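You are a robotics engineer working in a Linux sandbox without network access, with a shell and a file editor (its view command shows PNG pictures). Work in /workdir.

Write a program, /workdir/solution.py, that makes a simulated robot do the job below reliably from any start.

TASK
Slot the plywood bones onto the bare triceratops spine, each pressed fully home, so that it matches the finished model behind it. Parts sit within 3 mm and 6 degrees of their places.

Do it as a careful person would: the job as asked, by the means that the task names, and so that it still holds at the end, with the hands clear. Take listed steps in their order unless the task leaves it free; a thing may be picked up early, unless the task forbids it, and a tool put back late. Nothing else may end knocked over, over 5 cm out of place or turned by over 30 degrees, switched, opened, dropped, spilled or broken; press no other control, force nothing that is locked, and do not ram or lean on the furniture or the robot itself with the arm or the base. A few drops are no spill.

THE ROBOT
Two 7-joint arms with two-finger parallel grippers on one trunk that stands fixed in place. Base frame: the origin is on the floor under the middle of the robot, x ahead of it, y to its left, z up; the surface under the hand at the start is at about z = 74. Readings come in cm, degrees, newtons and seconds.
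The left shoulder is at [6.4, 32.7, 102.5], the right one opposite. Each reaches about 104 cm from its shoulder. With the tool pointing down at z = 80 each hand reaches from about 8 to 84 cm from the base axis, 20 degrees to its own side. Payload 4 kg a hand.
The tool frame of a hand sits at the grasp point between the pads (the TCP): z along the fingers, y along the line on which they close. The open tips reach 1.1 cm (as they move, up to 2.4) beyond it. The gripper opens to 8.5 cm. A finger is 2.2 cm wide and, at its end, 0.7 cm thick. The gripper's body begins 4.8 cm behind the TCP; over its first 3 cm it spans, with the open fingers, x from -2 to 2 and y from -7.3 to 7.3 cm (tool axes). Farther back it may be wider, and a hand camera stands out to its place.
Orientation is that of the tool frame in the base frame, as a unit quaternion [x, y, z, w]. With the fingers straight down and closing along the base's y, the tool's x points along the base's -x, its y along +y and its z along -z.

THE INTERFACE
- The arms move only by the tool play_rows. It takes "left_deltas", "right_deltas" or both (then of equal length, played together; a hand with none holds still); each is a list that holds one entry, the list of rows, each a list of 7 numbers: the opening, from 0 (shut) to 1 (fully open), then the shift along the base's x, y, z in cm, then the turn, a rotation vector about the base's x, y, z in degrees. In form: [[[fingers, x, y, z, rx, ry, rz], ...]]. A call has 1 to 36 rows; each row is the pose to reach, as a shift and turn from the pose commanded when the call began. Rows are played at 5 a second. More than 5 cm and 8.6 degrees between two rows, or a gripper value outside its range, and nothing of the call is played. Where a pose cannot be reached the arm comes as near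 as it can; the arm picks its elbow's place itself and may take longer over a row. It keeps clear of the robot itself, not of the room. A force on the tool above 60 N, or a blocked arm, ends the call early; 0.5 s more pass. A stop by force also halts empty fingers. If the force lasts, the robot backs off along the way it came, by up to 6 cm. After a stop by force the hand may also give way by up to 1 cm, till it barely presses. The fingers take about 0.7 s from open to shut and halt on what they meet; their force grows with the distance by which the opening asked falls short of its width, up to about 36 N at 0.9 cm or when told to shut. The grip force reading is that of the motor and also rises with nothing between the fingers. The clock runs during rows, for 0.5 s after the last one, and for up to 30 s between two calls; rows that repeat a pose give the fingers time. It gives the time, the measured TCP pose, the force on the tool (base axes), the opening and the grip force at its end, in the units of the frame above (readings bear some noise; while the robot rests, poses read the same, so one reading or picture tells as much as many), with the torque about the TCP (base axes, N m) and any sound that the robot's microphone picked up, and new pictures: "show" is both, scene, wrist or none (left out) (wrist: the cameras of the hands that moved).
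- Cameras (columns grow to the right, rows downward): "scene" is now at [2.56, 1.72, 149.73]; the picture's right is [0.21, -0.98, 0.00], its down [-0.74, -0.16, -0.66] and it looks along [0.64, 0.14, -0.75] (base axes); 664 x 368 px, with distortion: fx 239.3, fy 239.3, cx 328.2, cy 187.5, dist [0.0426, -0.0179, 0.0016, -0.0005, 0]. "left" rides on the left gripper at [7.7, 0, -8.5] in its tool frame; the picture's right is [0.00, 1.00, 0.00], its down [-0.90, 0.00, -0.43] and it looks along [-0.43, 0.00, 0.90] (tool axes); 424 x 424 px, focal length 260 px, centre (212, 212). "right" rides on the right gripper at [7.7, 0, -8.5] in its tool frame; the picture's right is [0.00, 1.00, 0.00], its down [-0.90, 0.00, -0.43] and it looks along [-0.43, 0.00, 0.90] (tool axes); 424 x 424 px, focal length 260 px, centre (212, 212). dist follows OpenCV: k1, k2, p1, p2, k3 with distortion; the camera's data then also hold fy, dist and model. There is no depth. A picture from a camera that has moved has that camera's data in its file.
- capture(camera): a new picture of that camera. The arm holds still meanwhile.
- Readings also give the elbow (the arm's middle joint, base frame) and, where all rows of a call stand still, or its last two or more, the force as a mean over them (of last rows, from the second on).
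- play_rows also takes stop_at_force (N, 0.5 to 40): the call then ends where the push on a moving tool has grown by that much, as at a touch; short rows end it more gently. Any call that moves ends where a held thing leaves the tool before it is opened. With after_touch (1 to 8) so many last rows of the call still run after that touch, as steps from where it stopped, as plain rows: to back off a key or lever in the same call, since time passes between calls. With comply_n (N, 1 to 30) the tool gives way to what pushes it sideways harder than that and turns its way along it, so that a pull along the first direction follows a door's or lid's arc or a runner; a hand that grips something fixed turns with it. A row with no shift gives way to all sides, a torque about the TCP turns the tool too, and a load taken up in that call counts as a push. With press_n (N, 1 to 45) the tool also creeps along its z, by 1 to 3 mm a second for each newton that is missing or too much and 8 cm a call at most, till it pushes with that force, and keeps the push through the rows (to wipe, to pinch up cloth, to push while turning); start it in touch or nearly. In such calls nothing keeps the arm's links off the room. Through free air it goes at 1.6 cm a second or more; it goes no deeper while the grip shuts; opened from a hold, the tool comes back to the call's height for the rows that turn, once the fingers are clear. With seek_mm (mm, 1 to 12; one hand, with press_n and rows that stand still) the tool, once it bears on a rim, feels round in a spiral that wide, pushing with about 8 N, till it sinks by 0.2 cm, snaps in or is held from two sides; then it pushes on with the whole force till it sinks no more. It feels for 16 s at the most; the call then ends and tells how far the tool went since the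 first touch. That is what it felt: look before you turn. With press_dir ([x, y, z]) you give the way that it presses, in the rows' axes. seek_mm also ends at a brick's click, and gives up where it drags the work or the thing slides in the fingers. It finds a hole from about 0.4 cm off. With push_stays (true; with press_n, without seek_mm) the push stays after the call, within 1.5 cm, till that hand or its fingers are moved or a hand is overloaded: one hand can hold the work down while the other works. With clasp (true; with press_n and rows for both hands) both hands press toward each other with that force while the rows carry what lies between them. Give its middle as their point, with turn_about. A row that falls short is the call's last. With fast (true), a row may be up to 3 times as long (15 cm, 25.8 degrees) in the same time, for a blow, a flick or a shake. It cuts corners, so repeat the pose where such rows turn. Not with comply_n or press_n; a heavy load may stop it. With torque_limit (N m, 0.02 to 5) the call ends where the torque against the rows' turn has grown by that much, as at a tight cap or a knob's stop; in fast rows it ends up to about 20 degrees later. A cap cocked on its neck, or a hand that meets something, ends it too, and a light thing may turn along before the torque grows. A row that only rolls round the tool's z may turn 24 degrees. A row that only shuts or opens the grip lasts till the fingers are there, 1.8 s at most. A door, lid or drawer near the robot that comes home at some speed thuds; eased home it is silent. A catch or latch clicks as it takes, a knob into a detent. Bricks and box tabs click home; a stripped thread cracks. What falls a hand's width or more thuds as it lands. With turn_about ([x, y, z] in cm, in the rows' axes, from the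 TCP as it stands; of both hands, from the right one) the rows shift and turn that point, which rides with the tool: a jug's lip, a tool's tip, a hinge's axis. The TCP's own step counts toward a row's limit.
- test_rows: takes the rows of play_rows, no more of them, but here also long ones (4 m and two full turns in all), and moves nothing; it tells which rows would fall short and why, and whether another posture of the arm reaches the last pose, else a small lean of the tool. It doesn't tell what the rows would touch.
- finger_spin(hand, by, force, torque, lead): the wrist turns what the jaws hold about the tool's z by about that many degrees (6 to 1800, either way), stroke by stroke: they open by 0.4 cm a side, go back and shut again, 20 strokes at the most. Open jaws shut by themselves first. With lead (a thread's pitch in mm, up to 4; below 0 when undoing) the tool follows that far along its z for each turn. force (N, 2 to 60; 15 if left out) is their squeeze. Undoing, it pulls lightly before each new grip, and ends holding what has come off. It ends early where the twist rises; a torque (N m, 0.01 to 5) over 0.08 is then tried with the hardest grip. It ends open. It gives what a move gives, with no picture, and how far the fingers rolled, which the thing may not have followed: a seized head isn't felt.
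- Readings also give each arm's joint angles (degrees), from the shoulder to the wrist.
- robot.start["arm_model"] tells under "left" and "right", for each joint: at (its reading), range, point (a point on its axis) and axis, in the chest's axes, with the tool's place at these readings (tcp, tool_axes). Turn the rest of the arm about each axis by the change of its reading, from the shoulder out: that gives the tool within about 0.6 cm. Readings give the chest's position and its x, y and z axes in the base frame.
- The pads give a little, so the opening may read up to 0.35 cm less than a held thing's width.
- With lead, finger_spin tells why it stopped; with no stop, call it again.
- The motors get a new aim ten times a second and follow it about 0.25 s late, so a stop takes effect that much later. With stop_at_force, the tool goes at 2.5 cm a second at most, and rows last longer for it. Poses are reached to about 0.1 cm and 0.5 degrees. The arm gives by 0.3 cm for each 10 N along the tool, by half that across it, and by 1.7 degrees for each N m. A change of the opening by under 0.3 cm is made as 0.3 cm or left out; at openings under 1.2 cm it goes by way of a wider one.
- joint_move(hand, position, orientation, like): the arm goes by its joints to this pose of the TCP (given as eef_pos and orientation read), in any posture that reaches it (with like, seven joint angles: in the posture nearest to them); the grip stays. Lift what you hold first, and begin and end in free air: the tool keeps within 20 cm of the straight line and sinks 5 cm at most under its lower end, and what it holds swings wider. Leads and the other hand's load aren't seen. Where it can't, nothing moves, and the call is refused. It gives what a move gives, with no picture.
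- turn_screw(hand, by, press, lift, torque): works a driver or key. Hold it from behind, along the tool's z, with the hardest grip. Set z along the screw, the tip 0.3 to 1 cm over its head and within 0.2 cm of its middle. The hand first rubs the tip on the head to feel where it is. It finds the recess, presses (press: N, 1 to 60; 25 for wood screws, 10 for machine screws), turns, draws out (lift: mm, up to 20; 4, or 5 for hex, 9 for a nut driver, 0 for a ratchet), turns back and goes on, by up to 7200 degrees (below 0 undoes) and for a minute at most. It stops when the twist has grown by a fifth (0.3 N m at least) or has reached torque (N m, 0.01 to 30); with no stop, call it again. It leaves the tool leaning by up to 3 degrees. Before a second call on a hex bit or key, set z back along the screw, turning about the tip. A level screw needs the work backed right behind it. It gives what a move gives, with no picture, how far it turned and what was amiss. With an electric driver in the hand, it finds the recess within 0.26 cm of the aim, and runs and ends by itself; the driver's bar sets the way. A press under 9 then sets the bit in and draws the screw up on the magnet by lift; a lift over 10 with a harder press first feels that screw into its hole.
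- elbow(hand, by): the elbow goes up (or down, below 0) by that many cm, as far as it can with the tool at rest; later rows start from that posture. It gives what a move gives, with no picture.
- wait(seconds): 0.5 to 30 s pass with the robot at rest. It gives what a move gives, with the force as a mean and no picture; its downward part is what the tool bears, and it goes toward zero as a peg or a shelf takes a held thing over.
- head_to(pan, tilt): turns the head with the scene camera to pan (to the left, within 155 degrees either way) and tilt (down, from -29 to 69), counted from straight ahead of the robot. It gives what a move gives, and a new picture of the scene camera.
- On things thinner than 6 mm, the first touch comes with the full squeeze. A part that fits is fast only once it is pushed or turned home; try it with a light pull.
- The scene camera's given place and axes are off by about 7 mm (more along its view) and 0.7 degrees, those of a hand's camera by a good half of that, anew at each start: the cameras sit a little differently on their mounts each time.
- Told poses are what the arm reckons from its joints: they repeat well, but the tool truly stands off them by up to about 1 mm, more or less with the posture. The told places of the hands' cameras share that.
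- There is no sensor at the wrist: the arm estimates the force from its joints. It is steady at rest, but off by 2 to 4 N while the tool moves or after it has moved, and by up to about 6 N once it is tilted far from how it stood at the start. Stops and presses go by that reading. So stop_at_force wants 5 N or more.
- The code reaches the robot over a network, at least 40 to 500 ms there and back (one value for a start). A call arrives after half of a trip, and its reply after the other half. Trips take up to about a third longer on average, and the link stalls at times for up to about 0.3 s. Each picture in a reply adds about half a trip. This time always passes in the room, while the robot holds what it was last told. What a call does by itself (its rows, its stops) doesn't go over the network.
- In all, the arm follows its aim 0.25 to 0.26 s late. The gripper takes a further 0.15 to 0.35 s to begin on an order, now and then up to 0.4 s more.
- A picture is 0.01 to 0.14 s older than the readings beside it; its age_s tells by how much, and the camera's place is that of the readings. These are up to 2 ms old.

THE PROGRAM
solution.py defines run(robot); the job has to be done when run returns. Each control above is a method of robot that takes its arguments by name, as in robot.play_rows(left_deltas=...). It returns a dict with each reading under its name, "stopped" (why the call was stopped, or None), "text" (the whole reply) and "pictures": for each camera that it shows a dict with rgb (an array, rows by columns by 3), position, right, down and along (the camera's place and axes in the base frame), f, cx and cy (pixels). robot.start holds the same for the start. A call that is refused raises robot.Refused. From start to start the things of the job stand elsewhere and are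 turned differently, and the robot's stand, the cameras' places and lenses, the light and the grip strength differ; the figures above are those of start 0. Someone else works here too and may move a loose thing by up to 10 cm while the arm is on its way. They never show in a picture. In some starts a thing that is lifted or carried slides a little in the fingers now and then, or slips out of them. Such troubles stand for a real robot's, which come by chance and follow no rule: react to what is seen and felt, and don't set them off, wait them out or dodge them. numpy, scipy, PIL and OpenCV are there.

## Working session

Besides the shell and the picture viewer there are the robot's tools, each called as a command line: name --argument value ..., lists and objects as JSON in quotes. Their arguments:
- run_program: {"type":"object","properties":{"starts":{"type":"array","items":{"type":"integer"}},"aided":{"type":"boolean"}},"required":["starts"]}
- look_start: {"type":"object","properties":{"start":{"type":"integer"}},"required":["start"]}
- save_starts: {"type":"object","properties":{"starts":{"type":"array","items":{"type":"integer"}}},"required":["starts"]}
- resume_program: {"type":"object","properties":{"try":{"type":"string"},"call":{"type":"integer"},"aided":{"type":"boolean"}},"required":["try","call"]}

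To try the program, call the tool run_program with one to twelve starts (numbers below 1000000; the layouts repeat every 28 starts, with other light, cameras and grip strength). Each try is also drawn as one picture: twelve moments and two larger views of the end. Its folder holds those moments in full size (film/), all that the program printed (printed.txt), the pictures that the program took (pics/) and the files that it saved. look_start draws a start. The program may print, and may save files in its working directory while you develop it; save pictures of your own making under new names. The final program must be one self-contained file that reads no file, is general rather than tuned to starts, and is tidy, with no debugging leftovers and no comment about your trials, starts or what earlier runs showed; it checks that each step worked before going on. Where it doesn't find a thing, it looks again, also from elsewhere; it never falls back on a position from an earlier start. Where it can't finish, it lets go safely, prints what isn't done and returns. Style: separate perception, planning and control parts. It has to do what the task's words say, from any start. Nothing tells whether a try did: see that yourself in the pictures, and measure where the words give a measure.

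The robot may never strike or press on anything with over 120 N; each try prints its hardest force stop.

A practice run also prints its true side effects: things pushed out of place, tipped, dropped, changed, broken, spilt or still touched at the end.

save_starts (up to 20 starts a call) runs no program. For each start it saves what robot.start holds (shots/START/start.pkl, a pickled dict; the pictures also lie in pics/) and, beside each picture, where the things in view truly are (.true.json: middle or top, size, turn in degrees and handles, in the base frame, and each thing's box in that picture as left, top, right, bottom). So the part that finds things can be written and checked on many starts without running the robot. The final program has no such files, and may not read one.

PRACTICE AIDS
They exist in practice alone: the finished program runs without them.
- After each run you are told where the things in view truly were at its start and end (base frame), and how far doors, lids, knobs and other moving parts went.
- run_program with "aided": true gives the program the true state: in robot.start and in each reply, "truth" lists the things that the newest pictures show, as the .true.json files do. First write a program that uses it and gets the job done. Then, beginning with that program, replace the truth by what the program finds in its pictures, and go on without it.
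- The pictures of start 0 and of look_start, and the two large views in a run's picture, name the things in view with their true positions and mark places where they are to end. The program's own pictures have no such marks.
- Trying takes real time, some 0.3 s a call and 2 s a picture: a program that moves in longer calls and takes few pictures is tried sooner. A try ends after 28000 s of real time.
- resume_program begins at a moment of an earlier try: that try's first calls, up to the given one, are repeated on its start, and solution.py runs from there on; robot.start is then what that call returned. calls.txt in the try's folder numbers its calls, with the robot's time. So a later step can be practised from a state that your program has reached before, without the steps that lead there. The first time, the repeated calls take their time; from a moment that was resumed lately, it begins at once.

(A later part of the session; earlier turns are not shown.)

View /workdir/v/o.png

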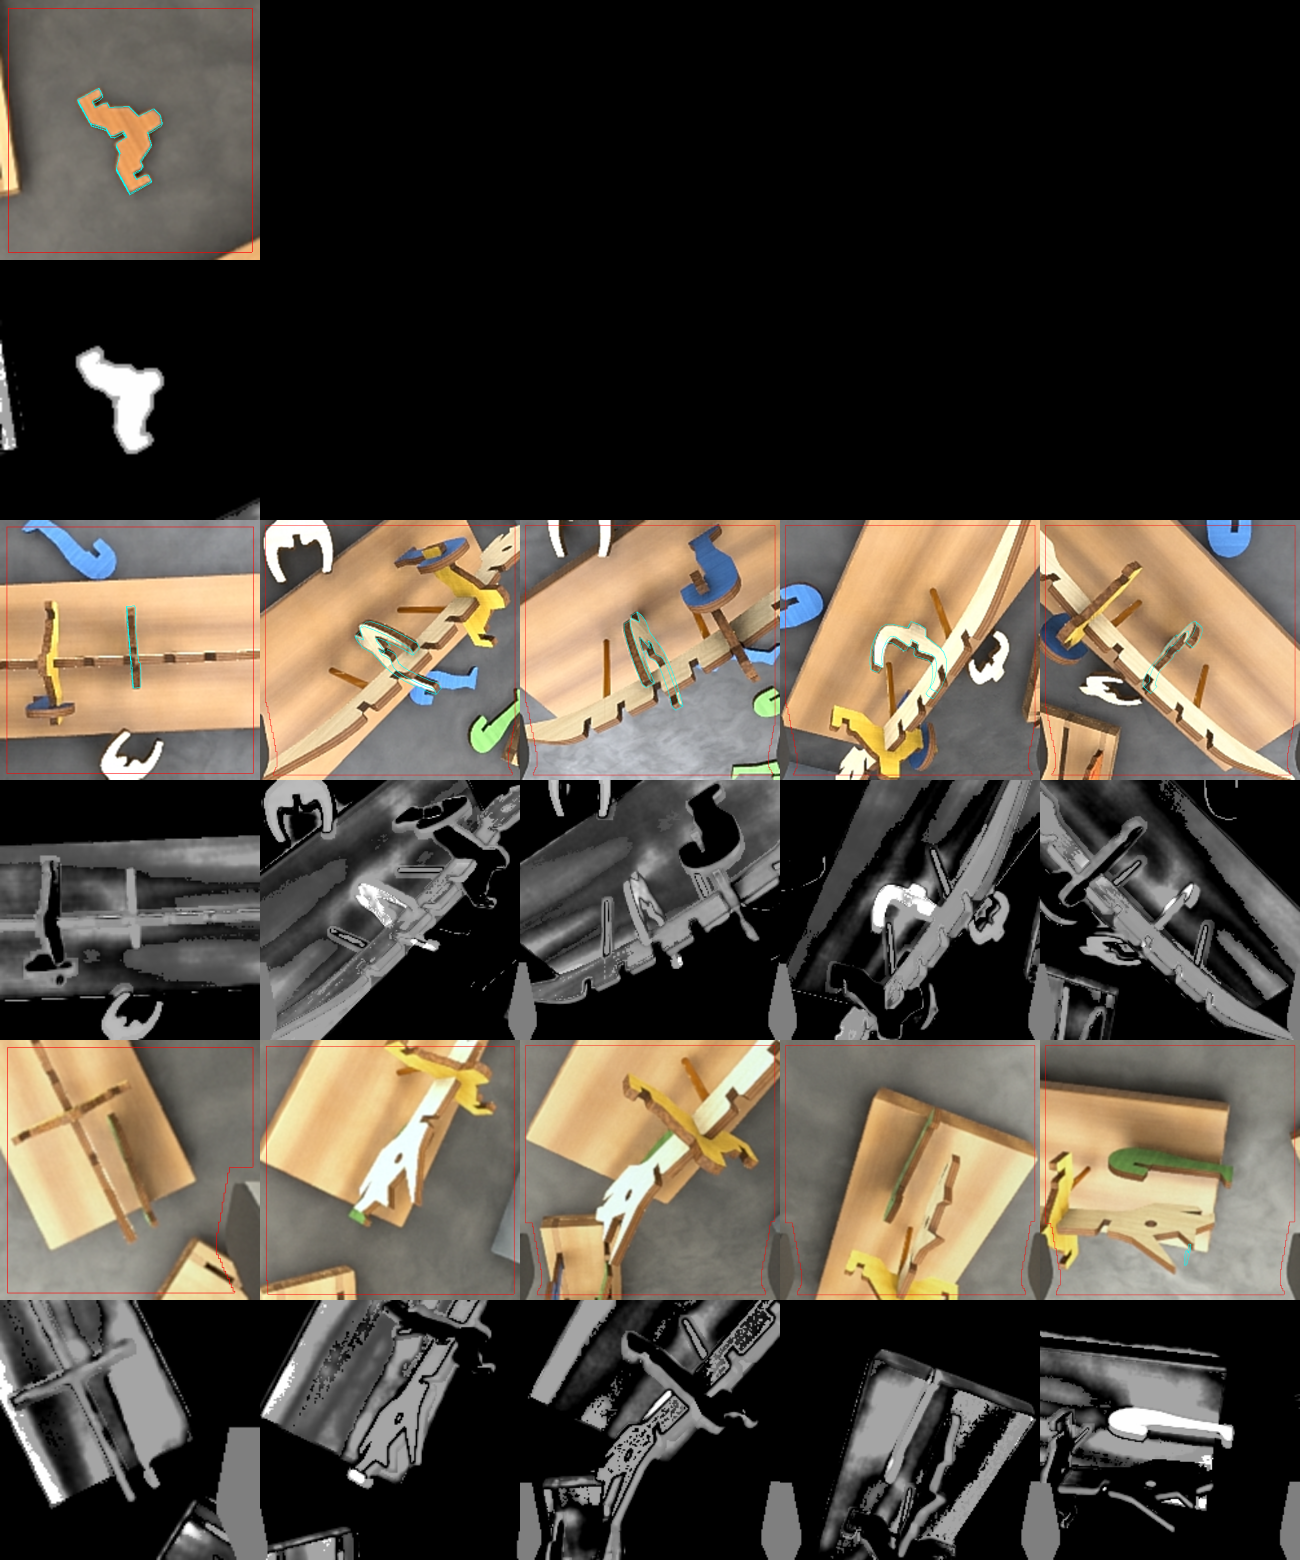

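```bash
cd /workdir && ls && wc -l src/* && cat dev/build.py && cat src/00_head.py src/10_geometry.py src/20_kit.py
```

```text
cases
dev
pics
runs
shots
solution.py
src
src_ctx4
start0
v
    26 src/00_head.py
   140 src/10_geometry.py
   204 src/20_kit.py
    67 src/25_hand.py
   325 src/30_perception.py
   145 src/35_estimation.py
   183 src/36_strays.py
   413 src/40_planning.py
   292 src/45_regrasping.py
   145 src/50_control.py
   497 src/60_job.py
  2437 total
import glob,sys
parts=[open(f).read().strip('\n') for f in sorted(glob.glob('/workdir/src/*.py'))]
s='\n\n\n'.join(parts)+'\n'
if 'final' not in sys.argv:
    s+=open('/workdir/dev/debug.py').read()
    for f in sys.argv[1:]: s+='\n'+open(f).read()
open('/workdir/solution.py','w').write(s)
compile(s,'solution.py','exec'); print(len(s.split('\n')),'lines')
"""Slots the plywood bones of a triceratops kit onto its spine, as the finished model shows them.

Lengths are in cm, angles in degrees and forces in newtons. Poses are 4 x 4 matrices.
"""
import copy
import functools
import itertools
import operator

import cv2
import numpy as np
from scipy.ndimage import gaussian_filter, map_coordinates
from scipy.spatial import ConvexHull, cKDTree
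from scipy.spatial.transform import Rotation

HANDS = ("left", "right")
UP = np.array([0.0, 0.0, 1.0])
by_first = operator.itemgetter(0)


class Trouble(Exception):
    """Something did not work; it may on another attempt."""


class Stuck(Trouble):
    """Something did not work, and another attempt would not help for now."""
# ======================================================================================
# Geometry
# ======================================================================================

def pose(position=(0, 0, 0), axes=None, yaw=0.0):
    result = np.eye(4)
    result[:3, :3] = turn(UP * yaw) if axes is None else axes
    result[:3, 3] = position
    return result


def turn(vector):
    return cv2.Rodrigues(np.radians(np.asarray(vector, float)))[0]


def turn_vector(axes):
    return Rotation.from_matrix(axes).as_rotvec(degrees=True)


def inverse(frame):
    return pose(-frame[:3, :3].T @ frame[:3, 3], frame[:3, :3].T)


def transform(frame, points):
    return np.asarray(points, float) @ frame[:3, :3].T + frame[:3, 3]


def shifted(frame, shift):
    return pose(frame[:3, 3] + shift, frame[:3, :3])


def turned_about(frame, vector, pivot):
    axes = turn(vector)
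    return pose(pivot - axes @ pivot, axes) @ frame


def deviation(a, b):
    """Shift and rotation vector that lead from pose a to pose b, in the axes of a."""
    step = inverse(a) @ b
    return np.r_[step[:3, 3], turn_vector(step[:3, :3])]


def separation(a, b):
    """Distance and angle between two poses."""
    step = deviation(a, b)
    return np.linalg.norm(step[:3]), np.linalg.norm(step[3:])


def unit(vector):
    return vector / max(np.linalg.norm(vector), 1e-9)


def wrapped(angle):
    return (angle + 180) % 360 - 180


def bearing(vector):
    return np.degrees(np.arctan2(vector[1], vector[0]))


class Link:
    """One pose in a chain of poses; a fit may adjust it."""

    def __init__(self, value=None):
        self.pose = np.eye(4) if value is None else np.array(value, float)


def composed(chain):
    result = np.eye(4)
    for link in chain:
        result = result @ link.pose
    return result


DOT_SPACING = 0.15


class Plate:
    """An outline in the x-z plane with a thickness along y."""

    def __init__(self, outline, thickness, colour, rim="rim"):
        corners = np.array(outline, float)
        following = np.roll(corners, -1, 0)
        if np.sum(corners[:, 0] * following[:, 1] - corners[:, 1] * following[:, 0]) < 0:
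            corners = corners[::-1]
        self.outline, self.thickness, self.colour, self.rim = corners, thickness, colour, rim
        sides = np.roll(corners, -1, 0) - corners
        lengths = np.linalg.norm(sides, axis=1)
        count = len(corners)
        first, second = np.arange(count), (np.arange(count) + 1) % count
        self.points = np.vstack([np.insert(corners, 1, y, 1) for y in (-thickness / 2, thickness / 2)])
        self.quads = np.c_[first, second, second + count, first + count]
        self.normals = np.vstack([np.c_[sides[:, 1], 0 * lengths, -sides[:, 0]] / lengths[:, None],
                                  [0, -1, 0], [0, 1, 0]])
        self.anchors = np.r_[first, 0, count]
        self.low, self.high = self.points.min(0), self.points.max(0)
        self.middle = (self.low + self.high) / 2
        spacing = 0.25 if thickness < 1 else 0.7
        self.border = np.vstack([np.linspace(a, a + side, int(length / spacing) + 1, endpoint=False)
                                 for a, side, length in zip(corners, sides, lengths)])
        levels = np.linspace(-thickness / 2, thickness / 2, int(thickness / spacing) + 2)
        face = self.inner_points(2 * spacing)
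        self.cloud = np.vstack([np.insert(self.border, 1, y, 1) for y in levels]
                               + [np.insert(face, 1, y, 1) for y in levels[[0, -1]]])

    def dots(self):
        """A fine grid over the plate's middle plane."""
        return np.insert(np.array([p for p in self.grid(DOT_SPACING) if self.depth(p) > 0]), 1, 0, 1)

    def depth_map(self):
        xs, zs = (np.arange(self.low[i] - 1, self.high[i] + 1, 0.1) for i in (0, 2))
        return np.array([[self.depth((x, z)) for z in zs] for x in xs])

    def distances(self, points):
        """How far points lie outside the plate; exact within a centimetre of it."""
        cells = np.round((points[..., ::2] - self.low[::2] + 1) / 0.1).astype(int).clip(0, np.array(self.depth_map.shape) - 1)
        return np.maximum(-self.depth_map[cells[..., 0], cells[..., 1]], np.abs(points[..., 1]) - self.thickness / 2)

    def depth(self, point):
        """How far a point (x, z) lies inside the outline."""
        return cv2.pointPolygonTest(self.outline.astype(np.float32), (float(point[0]), float(point[1])), True)

    def grid(self, spacing, margin=0.0):
        xs, zs = (np.arange(self.low[i] - margin + spacing / 2, self.high[i] + margin, spacing) for i in (0, 2))
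        return np.array(list(itertools.product(xs, zs))).reshape(-1, 2)

    def inner_points(self, spacing):
        return np.array([p for p in self.grid(spacing) if self.depth(p) > 0.1]).reshape(-1, 2)


def block(length, width, height, colour):
    return Plate([(-length / 2, 0), (length / 2, 0), (length / 2, height), (-length / 2, height)],
                 width, colour, colour)


def mirrored(half):
    """A whole outline from the half that runs from the middle line back to it."""
    return half + [(-x, z) for x, z in half[-2:0:-1]]
# ======================================================================================
# The kit: shapes of its pieces, how they stand in their holders and how they join
# ======================================================================================

TABLE_HEIGHT = 74.0
PLINTH_HEIGHT = 9.0
PLY = 0.6
HOLDER_FLOOR = 0.7
HOLDER_DEPTH = 1.1
JOINT_OVERLAP = 2.3


def bone(slot_top, flank, colour):
    """A symmetric bone: the slot at its middle, one flank, and the tab on top."""
    slot = [(0, slot_top + 0.05), (0.33, slot_top + 0.05), (0.33, slot_top - 0.77), (0.48, slot_top - 1.03)]
    tab = [(0.78, slot_top + 1.72), (0.69, slot_top + 3.12), (0, slot_top + 3.31)]
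    return Plate(mirrored(slot + flank + tab), PLY, colour)


GIRDLE = [(1.24, 0.93), (2.21, 0.02), (4.5, 0.02), (4.5, 2.0), (3.95, 2.0), (3.83, 1.7), (3.83, 0.99),
          (3.18, 0.99), (3.18, 1.72), (3.05, 2.0), (2.6, 2.0)]
SHAPES = {
    "hip bone": bone(2.0, GIRDLE + [(1.89, 3.43)], "brown"),
    "shoulder bone": bone(2.0, GIRDLE + [(1.26, 3.45)], "yellow"),
    "short rib": bone(2.2, [(0.85, 1.29), (1.16, 1.53), (1.41, 1.36), (1.45, 0.89), (1.32, 0.44), (1.1, 0.18),
                            (1.21, 0), (1.67, 0), (2.02, 0.5), (2.26, 1.26), (2.23, 2.2), (2.01, 2.91),
                            (1.51, 3.46)], "pale"),
    "middle rib": bone(3.6, [(0.88, 2.72), (1.46, 2.93), (1.72, 2.72), (1.86, 1.97), (1.8, 0.99), (1.52, 0.16),
                             (1.62, 0), (2.08, 0), (2.35, 0.7), (2.62, 1.65), (2.66, 2.7), (2.6, 3.5),
                             (2.36, 4.22), (1.93, 4.67)], "pale"),
    "long rib": bone(5.2, [(0.99, 4.36), (1.62, 4.53), (1.94, 4.31), (2.12, 3.5), (2.15, 1.99), (2.02, 0.87),
                           (1.81, 0.18), (1.92, 0), (2.38, 0), (2.64, 0.9), (2.89, 2.18), (2.97, 3.77),
                           (2.89, 4.93), (2.61, 5.76), (2.19, 6.22)], "pale"),
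    "frill": Plate(mirrored([(0, 1.15), (0.33, 1.15), (0.33, 0.27), (0.46, 0), (1.38, 0), (2.58, 1.28), (2.49, 2.18),
                             (2.98, 2.9), (2.5, 3.61), (2.59, 4.5), (1.82, 4.87), (1.51, 5.66), (0.67, 5.61),
                             (0, 6.08)]), PLY, "orange"),
    "foreleg": Plate([(-2.25, 6.09), (-1.43, 5.96), (-1.27, 6.23), (-1.27, 7.2), (-0.61, 7.2), (-0.61, 6.22),
                      (-0.5, 6.0), (-0.29, 5.97), (-0.43, 3.31), (-0.06, 1.32), (-0.34, 0), (2.27, 0), (2.16, 0.51),
                      (1.1, 1.01), (1.04, 3.38), (1.44, 5.76), (1.25, 7.24), (1.03, 8.18), (0.5, 8.87),
                      (-0.36, 9.15), (-1.22, 9.04), (-1.91, 8.53), (-2.29, 7.71)], PLY, "blue"),
    "hind leg": Plate([(2.35, 6.41), (2.45, 7.88), (2.17, 8.83), (1.44, 9.48), (0.32, 9.82), (-0.88, 9.6),
                       (-1.65, 9.05), (-2.08, 8.13), (-2.34, 6.26), (-1.95, 3.53), (-2.35, 1.04), (-2.49, -0.05),
                       (0.39, -0.05), (0.36, 0.35), (-0.91, 0.86), (-0.3, 3.62), (0.33, 6.36), (0.44, 6.36),
                       (0.55, 6.62), (0.55, 7.67), (1.22, 7.67), (1.22, 6.6), (1.35, 6.32)], PLY, "green"),
}
RIBS = ("short rib", "middle rib", "long rib")

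# Where (x, z) each piece meets the floor of the slot that takes it, and those floors.
SLOT_ENDS = {"hip bone": (0, 2.0), "shoulder bone": (0, 2.0), "short rib": (0, 2.2), "middle rib": (0, 3.6),
             "long rib": (0, 5.2), "frill": (0, 1.1), "foreleg": (-0.94, 7.17), "hind leg": (0.89, 7.64)}
SPINE_SLOTS = [(-7.0, 11.48), (-4.2, 11.57), (-1.4, 11.56), (1.4, 11.27), (4.2, 10.98), (7.6, 10.19)]
LEG_SLOT = (3.5, 1.05)
CARRIERS = {"hind leg": ("hip bone", 0), "foreleg": ("shoulder bone", 4)}


def spine_outline():
    back = np.array([(-16.3, 7.96), (-12.6, 10.32), (-10.53, 11.59), (-9.09, 12.3), (-7.5, 12.58), (-5.51, 12.72),
                     (-2.75, 12.79), (0, 12.66), (2.76, 12.33), (5.93, 11.75), (8.1, 11.34)])
    corners = [tuple(p) for p in back if min(abs(p[0] - x) for x, _ in SPINE_SLOTS) > 0.55]
    for (x, floor), side in itertools.product(SPINE_SLOTS, (-1, 1)):
        top = np.interp(x + side * 0.48, *back.T)
        corners += [(x + side * 0.48, top), (x + side * 0.321, top - 0.27), (x + side * 0.32, floor - 0.02)]
    head = [(9.63, 11.48), (10.31, 11.88), (13.05, 13.56), (13.17, 13.47), (11.02, 10.96), (12.63, 9.97),
            (13.85, 11.1), (13.74, 9.35), (14.94, 8.15), (14.83, 6.94), (13.89, 7.65), (12.35, 7.65), (13.91, 6.98),
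            (13.42, 6.45), (10.19, 6.95), (9.05, 8.3), (8.23, 8.83)]
    belly = [(5.36, 9.47), (2.67, 9.92), (-0.08, 10.26), (-2.57, 10.39), (-5.59, 10.29), (-8.07, 10.08),
             (-10.16, 9.64), (-12.58, 8.71), (-16.27, 7.52)]
    return sorted(corners) + head + belly


BASE_OFFSET = -0.5
POST = block(0.44, 0.44, 7.4, "brown")
STAND = [(block(30, 14, 2.6, "wood"), (BASE_OFFSET, 0, 0)), (Plate(spine_outline(), PLY, "pale"), (0, 0, 0)),
         (POST, (-5.6, 0, 2.6)), (POST, (2.8, 0, 2.6))]
BOARDS = {"bone holder": [(block(19, 11.6, 1.8, "wood"), (0, 0, 0))],
          "leg holder": [(block(16, 7.8, 1.8, "wood"), (0, 0, 0))],
          "spine": STAND, "finished model": STAND}
STOCK = {"bone holder": [("hip bone", 4.0, 4.4), ("shoulder bone", 4.0, 0), ("frill", 4.5, -4.4),
                         ("long rib", -5.5, 4.4), ("middle rib", -4.8, 0), ("short rib", -4.8, -4.4)],
         "leg holder": [("hind leg", 4, 2.5), ("hind leg", -4, 2.5), ("foreleg", 4, -2.5), ("foreleg", -4, -2.5)]}


def slot_end(kind):
    x, z = SLOT_ENDS[kind]
    return np.array([x, 0, z], float)


def seat_on_spine(kind, slot):
    """The pose, in the spine's frame, of a bone that is home in that slot."""
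    x, floor = SPINE_SLOTS[slot]
    return pose((x, 0, floor), yaw=90) @ pose(-slot_end(kind))


def seat_of_leg(kind, side):
    """The pose, in the spine's frame, of a leg that is home on that side."""
    carrier = seat_on_spine(*CARRIERS[kind])
    return pose(transform(carrier, (side * LEG_SLOT[0], 0, LEG_SLOT[1])) - slot_end(kind))


def seats(ribs):
    """Every piece's kind and seat, in an order that leaves the fingers room."""
    return ([(kind, seat_on_spine(kind, slot)) for kind, slot in CARRIERS.values()]
            + [(kind, seat_of_leg(kind, side)) for kind in CARRIERS for side in (1, -1)]
            + [(kind, seat_on_spine(kind, slot)) for kind, slot in [*zip(ribs, (1, 2, 3)), ("frill", 5)]])


def equivalents(kind, frame):
    """The poses in which a piece looks the same as at this one."""
    return [frame] if kind in CARRIERS else [frame, frame @ pose(yaw=180)]


class Body:
    """A plate that hangs on a chain of links."""

    def __init__(self, plate, chain):
        self.plate, self.chain = plate, chain

    @property
    def pose(self):
        return composed(self.chain)

    @property
    def middle(self):
        return transform(self.pose, self.plate.middle)

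    def distances(self, points):
        """How far points lie outside the box around the plate."""
        local = transform(inverse(self.pose), points)
        return np.maximum(self.plate.low - local, local - self.plate.high).max(-1)


class Piece(Body):
    """A bone or leg. Its last link is its pose in whatever carries it."""

    def __init__(self, kind, carrier, frame):
        super().__init__(SHAPES[kind], [])
        self.kind, self.link, self.carrier, self.seat = kind, Link(), None, None
        self.first_place = Body(self.plate, [carrier.link, Link(frame)])
        self.put(carrier, frame)

    def put(self, carrier, frame):
        self.carrier, self.link.pose = carrier, np.array(frame)
        self.chain = [carrier.link, self.link]

    def pass_to(self, carrier):
        """Leaves the piece where it is, with another carrier and no plan for its seat."""
        self.put(carrier, inverse(carrier.link.pose) @ self.pose)
        self.seat = None


class Board:
    """A holder, a stand or the table, with what is fixed to it. origin is where it belongs."""

    def __init__(self, name, height=TABLE_HEIGHT):
        self.name, self.height, self.link = name, height, Link()
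        self.found, self.origin, self.not_at = False, None, []
        self.fixed = [Body(plate, [self.link, Link(pose(at))]) for plate, at in BOARDS.get(name, [])]

    def level(self):
        now = self.link.pose
        self.link.pose = pose((now[0, 3], now[1, 3], self.height), yaw=bearing(now[:, 0]))


class World:
    """What the robot believes to be where. A lost piece is carried by nowhere, at its last known pose."""

    def __init__(self):
        self.table, self.nowhere, self.table_top = Board("table"), Board("nowhere"), None
        self.table.found = True
        self.holders = [Board(name) for name in STOCK]
        self.spine = Board("spine")
        self.model = Board("finished model", TABLE_HEIGHT + PLINTH_HEIGHT)
        self.boards = [*self.holders, self.spine, self.model]
        self.plinth = Body(block(29, 37, PLINTH_HEIGHT, "grey"),
                           [self.model.link, Link(pose((BASE_OFFSET, 0, -PLINTH_HEIGHT), yaw=115))])
        self.pieces = [Piece(kind, holder, pose((x, y, HOLDER_FLOOR)))
                       for holder in self.holders for kind, x, y in STOCK[holder.name]]
        self.dress_model(RIBS)

    def dress_model(self, ribs):
        self.model.fixed[len(STAND):] = [Piece(kind, self.model, seat) for kind, seat in seats(ribs)]

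    def inside_table(self, points):
        """How far points lie within the edges of the table."""
        sides = ConvexHull(self.table_top).equations
        return -(points[..., :2] @ sides[:, :2].T + sides[:, 2]).max(-1)

    def ground(self):
        """The solid blocks on the table."""
        return [self.plinth] + [board.fixed[0] for board in self.boards]

    def above_ground(self, points):
        """How far points lie outside the table and the blocks on it."""
        return np.min([points[..., 2] - TABLE_HEIGHT] + [body.distances(points) for body in self.ground()], 0)

    def on(self, carrier):
        return [piece for piece in self.pieces if piece.carrier is carrier]

    def group(self, board):
        return board.fixed + self.on(board)

    def bodies(self):
        fixed = [body for board in self.boards if board.found for body in board.fixed]
        return [self.plinth] * self.model.found + fixed + [piece for piece in self.pieces if piece.carrier.found]
```

```bash
cd /workdir && cat src/60_job.py
```

```text
# ======================================================================================
# The job
# ======================================================================================

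CUBE = np.array(list(itertools.product((-1, 1), repeat=3)))
ATTEMPTS = 9
LIKELY, PLAUSIBLE = 0.45, 0.25


class Step:
    """A seat, the piece that is to fill it, and the tool poses at which that could not be picked up."""

    def __init__(self, kind, seat):
        self.kind, self.seat = kind, seat
        self.piece, self.done, self.failed = None, False, []


class Job:
    def __init__(self, robot):
        self.rig, self.world = Rig(robot), World()
        self.arms = [Arm(self.rig, hand) for hand in HANDS]
        self.steps = []

    def partner(self, arm):
        return self.arms[1 - self.arms.index(arm)]

    # ---- getting about

    def travel(self, arm, goal):
        """Takes a hand over everything to a pose, or to the ceiling over it."""
        other = self.partner(arm)
        legs = route(self.world, arm, arm.aim, goal)
        if arm_gap(arm.model, legs, other.model.spheres(other.aim)) < ARM_CLEARANCE and not other.width:
            other.follow(route(self.world, other, other.aim, other.model.park))
        if not arm.follow(legs, 3.0 if arm.width else 4.5):
            raise Trouble(f"the {arm.hand} arm did not get to its goal")
        arm.raise_elbow()

    def park(self, arm):
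        self.travel(arm, arm.model.park)

    def straighten(self, arm):
        """Parks an arm in the posture that the plans count on."""
        if not arm.unwind(arm.model.park, PARK_POSTURE):
            self.park(arm)
            arm.unwind(arm.model.park, PARK_POSTURE)

    def withdraw(self, arm):
        """Rises straight, and then on to the ceiling."""
        clear = shifted(arm.aim, UP * LOW_HOVER)
        arm.follow(arm.line(clear) + route(self.world, arm, clear, clear), 2.0)

    def get_clear(self, arm):
        """Feels a hand's way up to the ceiling, backing off from what it meets."""
        for attempt in range(4):
            if arm.feel(route(self.world, arm, arm.aim, arm.aim)):
                return
            arm.feel(arm.line(arm.aim @ pose((0, 0, -3))), 2 * TOUCH)

    # ---- looking

    def look(self, arm):
        view, other = View(arm.picture(), arm.mount), self.partner(arm)
        own = arm.shape
        view.hide(transform(arm.link.pose, own.corners[:own.seen_by_own_camera]), 4 if arm.calibrated else 14)
        view.hide(transform(other.link.pose, other.shape.corners), 3)
        centres, radii = other.model.spheres(other.link.pose)
        view.hide(centres[:13, None] + 0.8 * radii[:13, None, None] * CUBE, 0)
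        return view

    def look_at(self, arm, target, preference, distances):
        """A view of a point from a viewpoint of that kind, or None."""
        arm.gap = FULL_GAP
        tool = vantage(self.world, arm, target, distances, preference)
        if tool is None:
            return None
        self.travel(arm, tool)
        return self.look(arm)

    def overview(self):
        """Finds the boards that are not known, with the head camera."""
        for pan, tilt in ((0, 50), (15, 42), (-15, 42)):
            picture = self.rig.call("head_to", pan=pan, tilt=tilt)["pictures"]["scene"]
            survey(self.world, View(picture, Link()))
            if all(board.found for board in self.world.boards):
                return
        raise Trouble("not found: " + ", ".join(board.name for board in self.world.boards if not board.found))

    def visit(self, arm, board, preference, distances=(30, 35, 40)):
        """Looks at a board and measures it. Returns the view, or None."""
        view = self.look_at(arm, board.link.pose[:3, 3] + UP * (3 if board in self.world.holders else 7), preference, distances)
        return view if view and locate(self.world, board, view, ARM_PLAY if arm.calibrated else MOUNT_PLAY) else None

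    def find(self, arm, board):
        """Looks for a board from several sides, and then over the whole table."""
        board.not_at = []
        for attempt in range(5):
            if attempt:
                for each in self.arms:
                    self.park(each)
                board.found = False
                board.not_at.append(board.link.pose)
                self.overview()
            if any(self.visit(arm, board, from_above(arm.model, roll), (34, 40)) for roll in (-60, 60)):
                return
        raise Trouble(f"the {board.name} is not to be seen")

    def prepare(self, arm):
        """Measures how a hand's camera sits on its mount."""
        spine = self.world.spine
        for attempt in range(3):
            holder = min(self.world.holders, key=lambda board: np.linalg.norm(board.link.pose[:3, 3] - arm.model.shoulder))
            sightings = []
            for board, roll in ((holder, -70), (holder, 70), (spine, 20), (spine, None)):
                preference = facing(spine.link.pose[:3, 1], 40) if roll is None else from_above(arm.model, roll)
                view = self.visit(arm, board, preference)
                if view:
                    sightings.append((view, board))
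                elif roll is not None:
                    self.find(arm, board)
            if len(sightings) >= 3 and calibrate(self.world, arm.mount, sightings):
                arm.calibrated = True
                return
        raise Trouble(f"the {arm.hand} camera's pictures do not agree")

    def read_model(self):
        """The order of the ribs on the finished model, from tail to head."""
        model, totals = self.world.model, {}
        for arm, elevation in itertools.product(self.arms[::-1], (24, 36)):
            view = self.visit(arm, model, facing(model.link.pose[:3, 1], elevation), (30, 36, 42, 50))
            if view:
                for ribs, evidence in rib_evidence(self.world, view).items():
                    totals[ribs] = totals.get(ribs, 0) + evidence
                best, second = sorted(totals, key=totals.get)[:-3:-1]
                self.world.dress_model(best)
                if totals[best] - totals[second] > 12:
                    return best
        if not totals:
            model.found = False
            model.not_at.append(model.link.pose)
            raise Trouble("the finished model is not to be seen")
        return best

    # ---- taking a piece from its holder

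    def sight(self, arm, board, tool):
        """Looks at a board from over a pose of the tool. Tells whether it still stands where it was."""
        was, arm.gap = board.link.pose, FULL_GAP
        self.travel(arm, shifted(tool, UP * 12))
        if not locate(self.world, board, self.look(arm), ARM_PLAY):
            self.find(arm, board)
        distance, angle = separation(was, board.link.pose)
        return distance < 1 and angle < 4

    def pinch(self, arm, tool):
        """Comes down from above and shuts the fingers there. Tells whether they hold plywood."""
        arm.open(PICK_GAP)
        if arm.feel(descent(self.world, arm, tool)) and arm.grasp():
            return True
        arm.open(PICK_GAP)
        self.withdraw(arm)
        return False

    def slide(self, board, goal, arm, handle):
        """Slides a board along the table, by something that stands on it."""
        if self.sight(arm, board, board.link.pose @ handle) and self.pinch(arm, board.link.pose @ handle):
            arm.feel(arm.line(shifted(goal @ handle, UP * 0.1)), 25)
            arm.relax()
            arm.open(PICK_GAP)
            board.link.pose, origin = arm.tool @ inverse(handle), board.origin
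            self.withdraw(arm)
            self.sight(arm, board, arm.aim @ pose((0, 0, 9)))
            board.origin = origin

    def make_room(self):
        """Slides boards a little nearer where the steps ahead are out of easy reach."""
        for attempt in range(3):
            slide = plan_slide(self.world, self.arms, [(step.kind, step.seat) for step in self.steps if not step.piece])
            if slide is None:
                return
            self.slide(*slide)

    def take(self, step):
        for attempt in range(4):
            plan = plan_step(self.world, self.arms, step.kind, step.seat)
            if plan is None or plan.cost > 2 * AWKWARD:
                self.make_room()
                plan = plan_step(self.world, self.arms, step.kind, step.seat)
            if plan is None:
                step.piece = stock(self.world, step.kind)[0]
                return step.piece.pass_to(self.world.table)
            arm, piece = plan.arm, plan.piece
            if self.sight(arm, piece.carrier, piece.pose @ plan.grasp):
                break
        else:
            raise Trouble("its holder does not stay in one place")
        step.piece = piece
        if not self.pinch(arm, piece.pose @ plan.grasp):
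            piece.pass_to(self.world.nowhere)
            raise Trouble("the fingers did not find it in its holder")
        piece.put(arm, inverse(plan.grasp))
        piece.seat = plan.seat
        arm.follow(arm.line(shifted(arm.aim, UP * (HOLDER_DEPTH + 0.4))), 0.8)

    # ---- getting back a piece that is loose

    def observe(self, piece, target, preference, distances):
        """A list with a clue to a lost piece, if either hand can get such a view of the target."""
        for arm in sorted(self.arms, key=lambda arm: np.linalg.norm(target - arm.model.shoulder)):
            self.park(self.partner(arm))
            view = self.look_at(arm, target, preference, distances)
            if view:
                for board in [*self.world.holders, self.world.spine]:
                    if np.linalg.norm((board.link.pose[:3, 3] - target)[:2]) < 22 and view.shows(board.link.pose[:3, 3]):
                        locate(self.world, board, view, ARM_PLAY)
                view.slack.pose = np.eye(4)
                return [Clue(self.world, view, piece)]
        return []

    def examine(self, step, clues, place, lost_at):
        """Adds views of a place from more and more sides. Tells whether they show the lost piece."""
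        piece, heading = step.piece, bearing(place)
        usual = [self.world.spine.link.pose @ step.seat, piece.first_place.pose]
        for sides in ((-55, 55), (0, 140), (-140, None)):
            for side in sides:
                preference = (facing(unit(piece.pose[:3, 1] * (1, 1, 0)), 40) if side is None
                              else along(turn(UP * (heading + side)) @ turn((0, 55, 0))[:, 0]))
                clues += self.observe(piece, place, preference, (27, 31, 36))
            rating = locate_stray(self.world, piece, clues, lost_at, usual)
            if rating > LIKELY and sum(clue.view.shows(piece.middle) for clue in clues) > 2:
                return True
            if rating > PLAUSIBLE:
                place = piece.middle
            elif sides[0] == 0:
                break
        return rating > FAIR

    def search(self, step):
        """Looks for a lost piece under where it was last, and then all over the table."""
        piece, was = step.piece, step.piece.pose
        lost_at, clues, examined = np.r_[piece.middle[:2], TABLE_HEIGHT + 3], [], []
        spots = lattice((38, -45, TABLE_HEIGHT), (90, 45, TABLE_HEIGHT), 30).reshape(-1, 3)
        for spot in [lost_at] + sorted(spots, key=lambda spot: np.linalg.norm(spot - lost_at)):
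            clues += self.observe(piece, spot, along(-UP), (42, 36))
            places = itertools.chain(likely_places(self.world, clues, lost_at) if clues else [], [lost_at])
            place = next((place for place in places if all(np.linalg.norm((place - old)[:2]) > 7 for old in examined)), None)
            if place is not None:
                examined.append(place)
                if self.examine(step, clues, place, lost_at):
                    return piece.pass_to(self.world.table)
        piece.link.pose = was
        raise Stuck("it is lost")

    def pick_up(self, step):
        """Takes hold of a loose piece, and lifts it clear unless it stands in its slot."""
        piece = step.piece
        plan = plan_pickup(self.world, self.arms, piece, step.seat, step.failed)
        if plan is None:
            raise Stuck("it lies where the fingers cannot get at it")
        arm, outside, slot = plan.arm, shifted(plan.tool, plan.entry), in_slot(self.world, piece, step.seat)
        step.failed.append(plan.tool)
        self.park(self.partner(arm))
        self.travel(arm, outside)
        arm.open(plan.grasp.gap)
        if arm.feel(descent(self.world, arm, outside)) and arm.feel(arm.line(plan.tool)) and arm.grasp(plan.grasp.width):
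            piece.put(arm, inverse(plan.grasp.tool))
            piece.seat, freed = slot, shifted(plan.tool, plan.leave)
            if self.can_seat(piece) or arm.feel(arm.line(freed) + route(self.world, arm, freed, freed), 1.5 * TOUCH):
                step.failed.pop()
                return
            arm.feel(arm.line(*[freed] * bool(arm.aim[2, 3] > freed[2, 3]), plan.tool), 2 * TOUCH)
        piece.pass_to(self.world.nowhere)
        arm.open(plan.grasp.gap)
        if arm.aim[2, 3] < outside[2, 3]:
            arm.feel(arm.line(outside), 2 * TOUCH)
        raise Trouble("it could not be picked up")

    def set_down(self, piece):
        """Lays a held piece on the table."""
        arm = piece.carrier
        tool = free_place(self.world, arm, piece)
        self.travel(arm, tool)
        arm.feel(descent(self.world, arm, tool))
        arm.open(min(arm.width + 4, FULL_GAP))
        piece.pass_to(self.world.nowhere)
        self.get_clear(arm)

    # ---- changing the grasp

    def can_seat(self, piece):
        return piece.seat is not None and seat_cost(self.world, piece.carrier, piece, held_grasp(piece), piece.seat) < np.inf

    def hand_over(self, piece, grasp, frame):
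        """Brings a held piece to a pose, where the other hand takes it with that grasp."""
        giver, taker = piece.carrier, self.partner(piece.carrier)
        self.park(taker)
        self.travel(giver, frame @ inverse(piece.link.pose))
        taker.open(grasp.gap)
        views = [self.look(giver)]
        for tool in stand_offs(taker, piece, grasp):
            self.travel(taker, tool)
            views.append(self.look(taker))
        if not gauge_held(self.world, piece, views, held_grasp(piece).width == PLY):
            self.park(taker)
            self.set_down(piece)
            raise Trouble("it is not to be seen how it lies in the hand")
        held, tool = held_grasp(piece), piece.pose @ grasp.tool
        if not hands_fit(held, grasp, 0.25) or taker.model.strain(tool) == np.inf:
            return
        leaver = taker
        if taker.follow(taker.line(tool @ pose((0, 0, -5.5))), 2.0) and taker.feel(taker.line(tool)) and taker.grasp(grasp.width):
            leaver, piece.seat = giver, None
            piece.put(taker, inverse(grasp.tool))
        leaver.open((held if leaver is giver else grasp).gap)
        leaver.follow(leaver.line(leaver.aim @ pose((0, 0, -6)), leaver.aim @ pose((0, 0, -STAND_OFF))), 1.5)
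        self.park(leaver)
        if leaver is taker:
            raise Trouble("the other hand could not take it over")

    def regrasp(self, step):
        """Passes a piece from hand to hand until it is held in a way that suits its seat."""
        piece = step.piece
        relay = Relay(self.world, self.arms, piece, step.seat)
        for attempt in range(5):
            cost, grasp, frame = relay.plan(piece.carrier, held_grasp(piece))
            if grasp is None:
                break
            self.hand_over(piece, grasp, frame)
        cost, piece.seat = best_seat(self.world, piece.carrier, piece, held_grasp(piece), step.seat)
        if cost == np.inf:
            self.set_down(piece)
            raise Trouble("it cannot be seated the way it is held")

    # ---- putting it on the spine

    def carrier_of(self, kind):
        """The mounted bone that a leg of that kind hangs on, or None."""
        return next((bone for bone in self.world.on(self.world.spine) if bone.kind == CARRIERS[kind][0]), None)

    def home(self, piece):
        """The tool's pose when the piece that it holds is home."""
        seat = piece.seat
        if piece.kind in CARRIERS:
            bone = self.carrier_of(piece.kind)
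            seat = bone.link.pose @ inverse(bone.seat) @ seat
        return self.world.spine.link.pose @ seat @ inverse(piece.link.pose)

    def watch(self, arm, piece):
        """Brings the other hand to where it sees the held piece over its place."""
        other, home = self.partner(arm), self.home(piece)
        seated = home @ piece.link.pose
        target = transform(seated, slot_end(piece.kind)) + UP * 2.5
        obstacles = [arm.model.spheres(tool) for tool in (arm.aim, home)]
        other.gap = FULL_GAP
        for preference, distances in ((facing(seated[:3, 1], 28), (26, 31, 36)), (anywhere, (30, 38, 46))):
            tool = vantage(self.world, other, target, distances, preference, obstacles)
            if tool is not None:
                return self.travel(other, tool)
        raise Trouble("there is no view of its place")

    def measure(self, arm, piece):
        """Measures the held piece and the spine."""
        other = self.partner(arm)
        views = self.look(arm), self.look(other)
        if gauge(self.world, piece, *views):
            return
        if not any(locate(self.world, self.world.spine, view, ARM_PLAY) for view in views[::-1]):
            self.park(arm)
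            self.find(other, self.world.spine)
        elif gauge(self.world, piece, *views):
            return
        raise Trouble("it and its place are not both to be seen")

    def hover(self, arm, piece):
        """Lowers a held piece to just over its slot."""
        aside = np.zeros(3)
        if piece.kind in CARRIERS:
            aside = -0.6 * np.sign(SLOT_ENDS[piece.kind][0]) * self.world.spine.link.pose[:3, 0]
        for attempt in range(4):
            was = self.home(piece)
            self.travel(arm, shifted(was, aside))
            self.watch(arm, piece)
            self.measure(arm, piece)
            if not self.can_seat(piece):
                raise Trouble("the grasp does not suit its seat")
            if separation(was, self.home(piece))[0] < 2:
                break
        if not arm.feel(descent(self.world, arm, shifted(self.home(piece), aside + UP * LOW_HOVER))):
            raise Trouble("it met something on its way down")

    def insert(self, arm, piece):
        """Feeds a piece from over its slot into it and presses it home."""
        for attempt in range(4):
            for look in range(3):
                was = self.home(piece)
                self.measure(arm, piece)
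                if separation(was, self.home(piece))[0] < 0.35:
                    break
                arm.feel(arm.line(shifted(self.home(piece), UP * LOW_HOVER)))
            home, idle = self.home(piece), arm.read("contact_force")
            arm.follow(descent(self.world, arm, home), 0.3, stop_at_force=TOUCH)
            if arm.tool[2, 3] - home[2, 3] < 0.5:
                arm.press(idle)
                return arm.relax()
            arm.follow(arm.line(shifted(arm.tool, UP * (home[2, 3] + LOW_HOVER - arm.tool[2, 3]))), 0.8)
        raise Trouble("it does not go into its slot")

    def release(self, arm, piece):
        """Lets go of a piece that has been pressed in, and checks that it sits home."""
        arm.open(RELEASE_GAP)
        piece.put(self.world.spine, piece.seat)
        self.withdraw(arm)
        seen = gauge_seated(self.world, piece, self.look(self.partner(arm)))
        if not seen or np.any(np.array(separation(piece.link.pose, piece.seat)) > (0.2, 4)):
            piece.pass_to(self.world.nowhere)
            raise Trouble("it is not seen to be home")

    # ---- the whole

    def advance(self, step):
        """Carries a step on from wherever its piece is."""
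        if step.piece is None:
            self.take(step)
        piece = step.piece
        if piece.carrier is self.world.nowhere:
            self.search(step)
        if piece.carrier is self.world.table:
            self.pick_up(step)
        if not self.can_seat(piece):
            self.regrasp(step)
        if in_slot(self.world, piece, step.seat) is None:
            self.hover(piece.carrier, piece)
        else:
            self.watch(piece.carrier, piece)
        self.insert(piece.carrier, piece)
        self.release(piece.carrier, piece)
        step.done = True

    def recover(self):
        """After trouble: notes what the hands no longer hold, and gets them clear of things."""
        for arm in self.arms:
            arm.aim = arm.link.pose = arm.tool
            if not (arm.holding and self.world.on(arm)):
                for piece in self.world.on(arm):
                    piece.pass_to(self.world.nowhere)
                if arm.gap == 0:
                    arm.open(max(arm.width, PLY) + PICK_GAP - PLY)
        for arm in self.arms:
            self.get_clear(arm)

    def persist(self, name, action, attempts):
        """Tries an action again and again. Tells whether it worked."""
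        for attempt in range(attempts):
            try:
                if attempt:
                    self.recover()
                action()
                return True
            except Trouble as trouble:
                print(f"{name}: {trouble}")
                if isinstance(trouble, Stuck):
                    break
        return False

    def get_ready(self):
        for arm in self.arms:
            self.straighten(arm)
        self.overview()
        for arm in self.arms:
            if not arm.calibrated:
                self.prepare(arm)
        self.steps = [Step(kind, seat) for kind, seat in seats(self.read_model())]
        self.make_room()

    def empty_hands(self):
        self.recover()
        for arm in self.arms:
            for piece in self.world.on(arm):
                self.set_down(piece)
        for arm in self.arms:
            self.straighten(arm)

    def run(self):
        if not self.persist("getting ready", self.get_ready, 4):
            print("Not done: no piece has been put on the spine.")
        for step in self.steps * 3:
            if not step.done and (step.kind not in CARRIERS or self.carrier_of(step.kind)):
                if not self.persist(step.kind, functools.partial(self.advance, step), ATTEMPTS):
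                    self.persist("letting go", self.empty_hands, 3)
        self.persist("parking", lambda: [self.park(arm) for arm in self.arms], 3)
        for step in self.steps:
            if not step.done:
                print(f"Not done: a {step.kind} is not on the spine.")


def run(robot):
    Job(robot).run()
```

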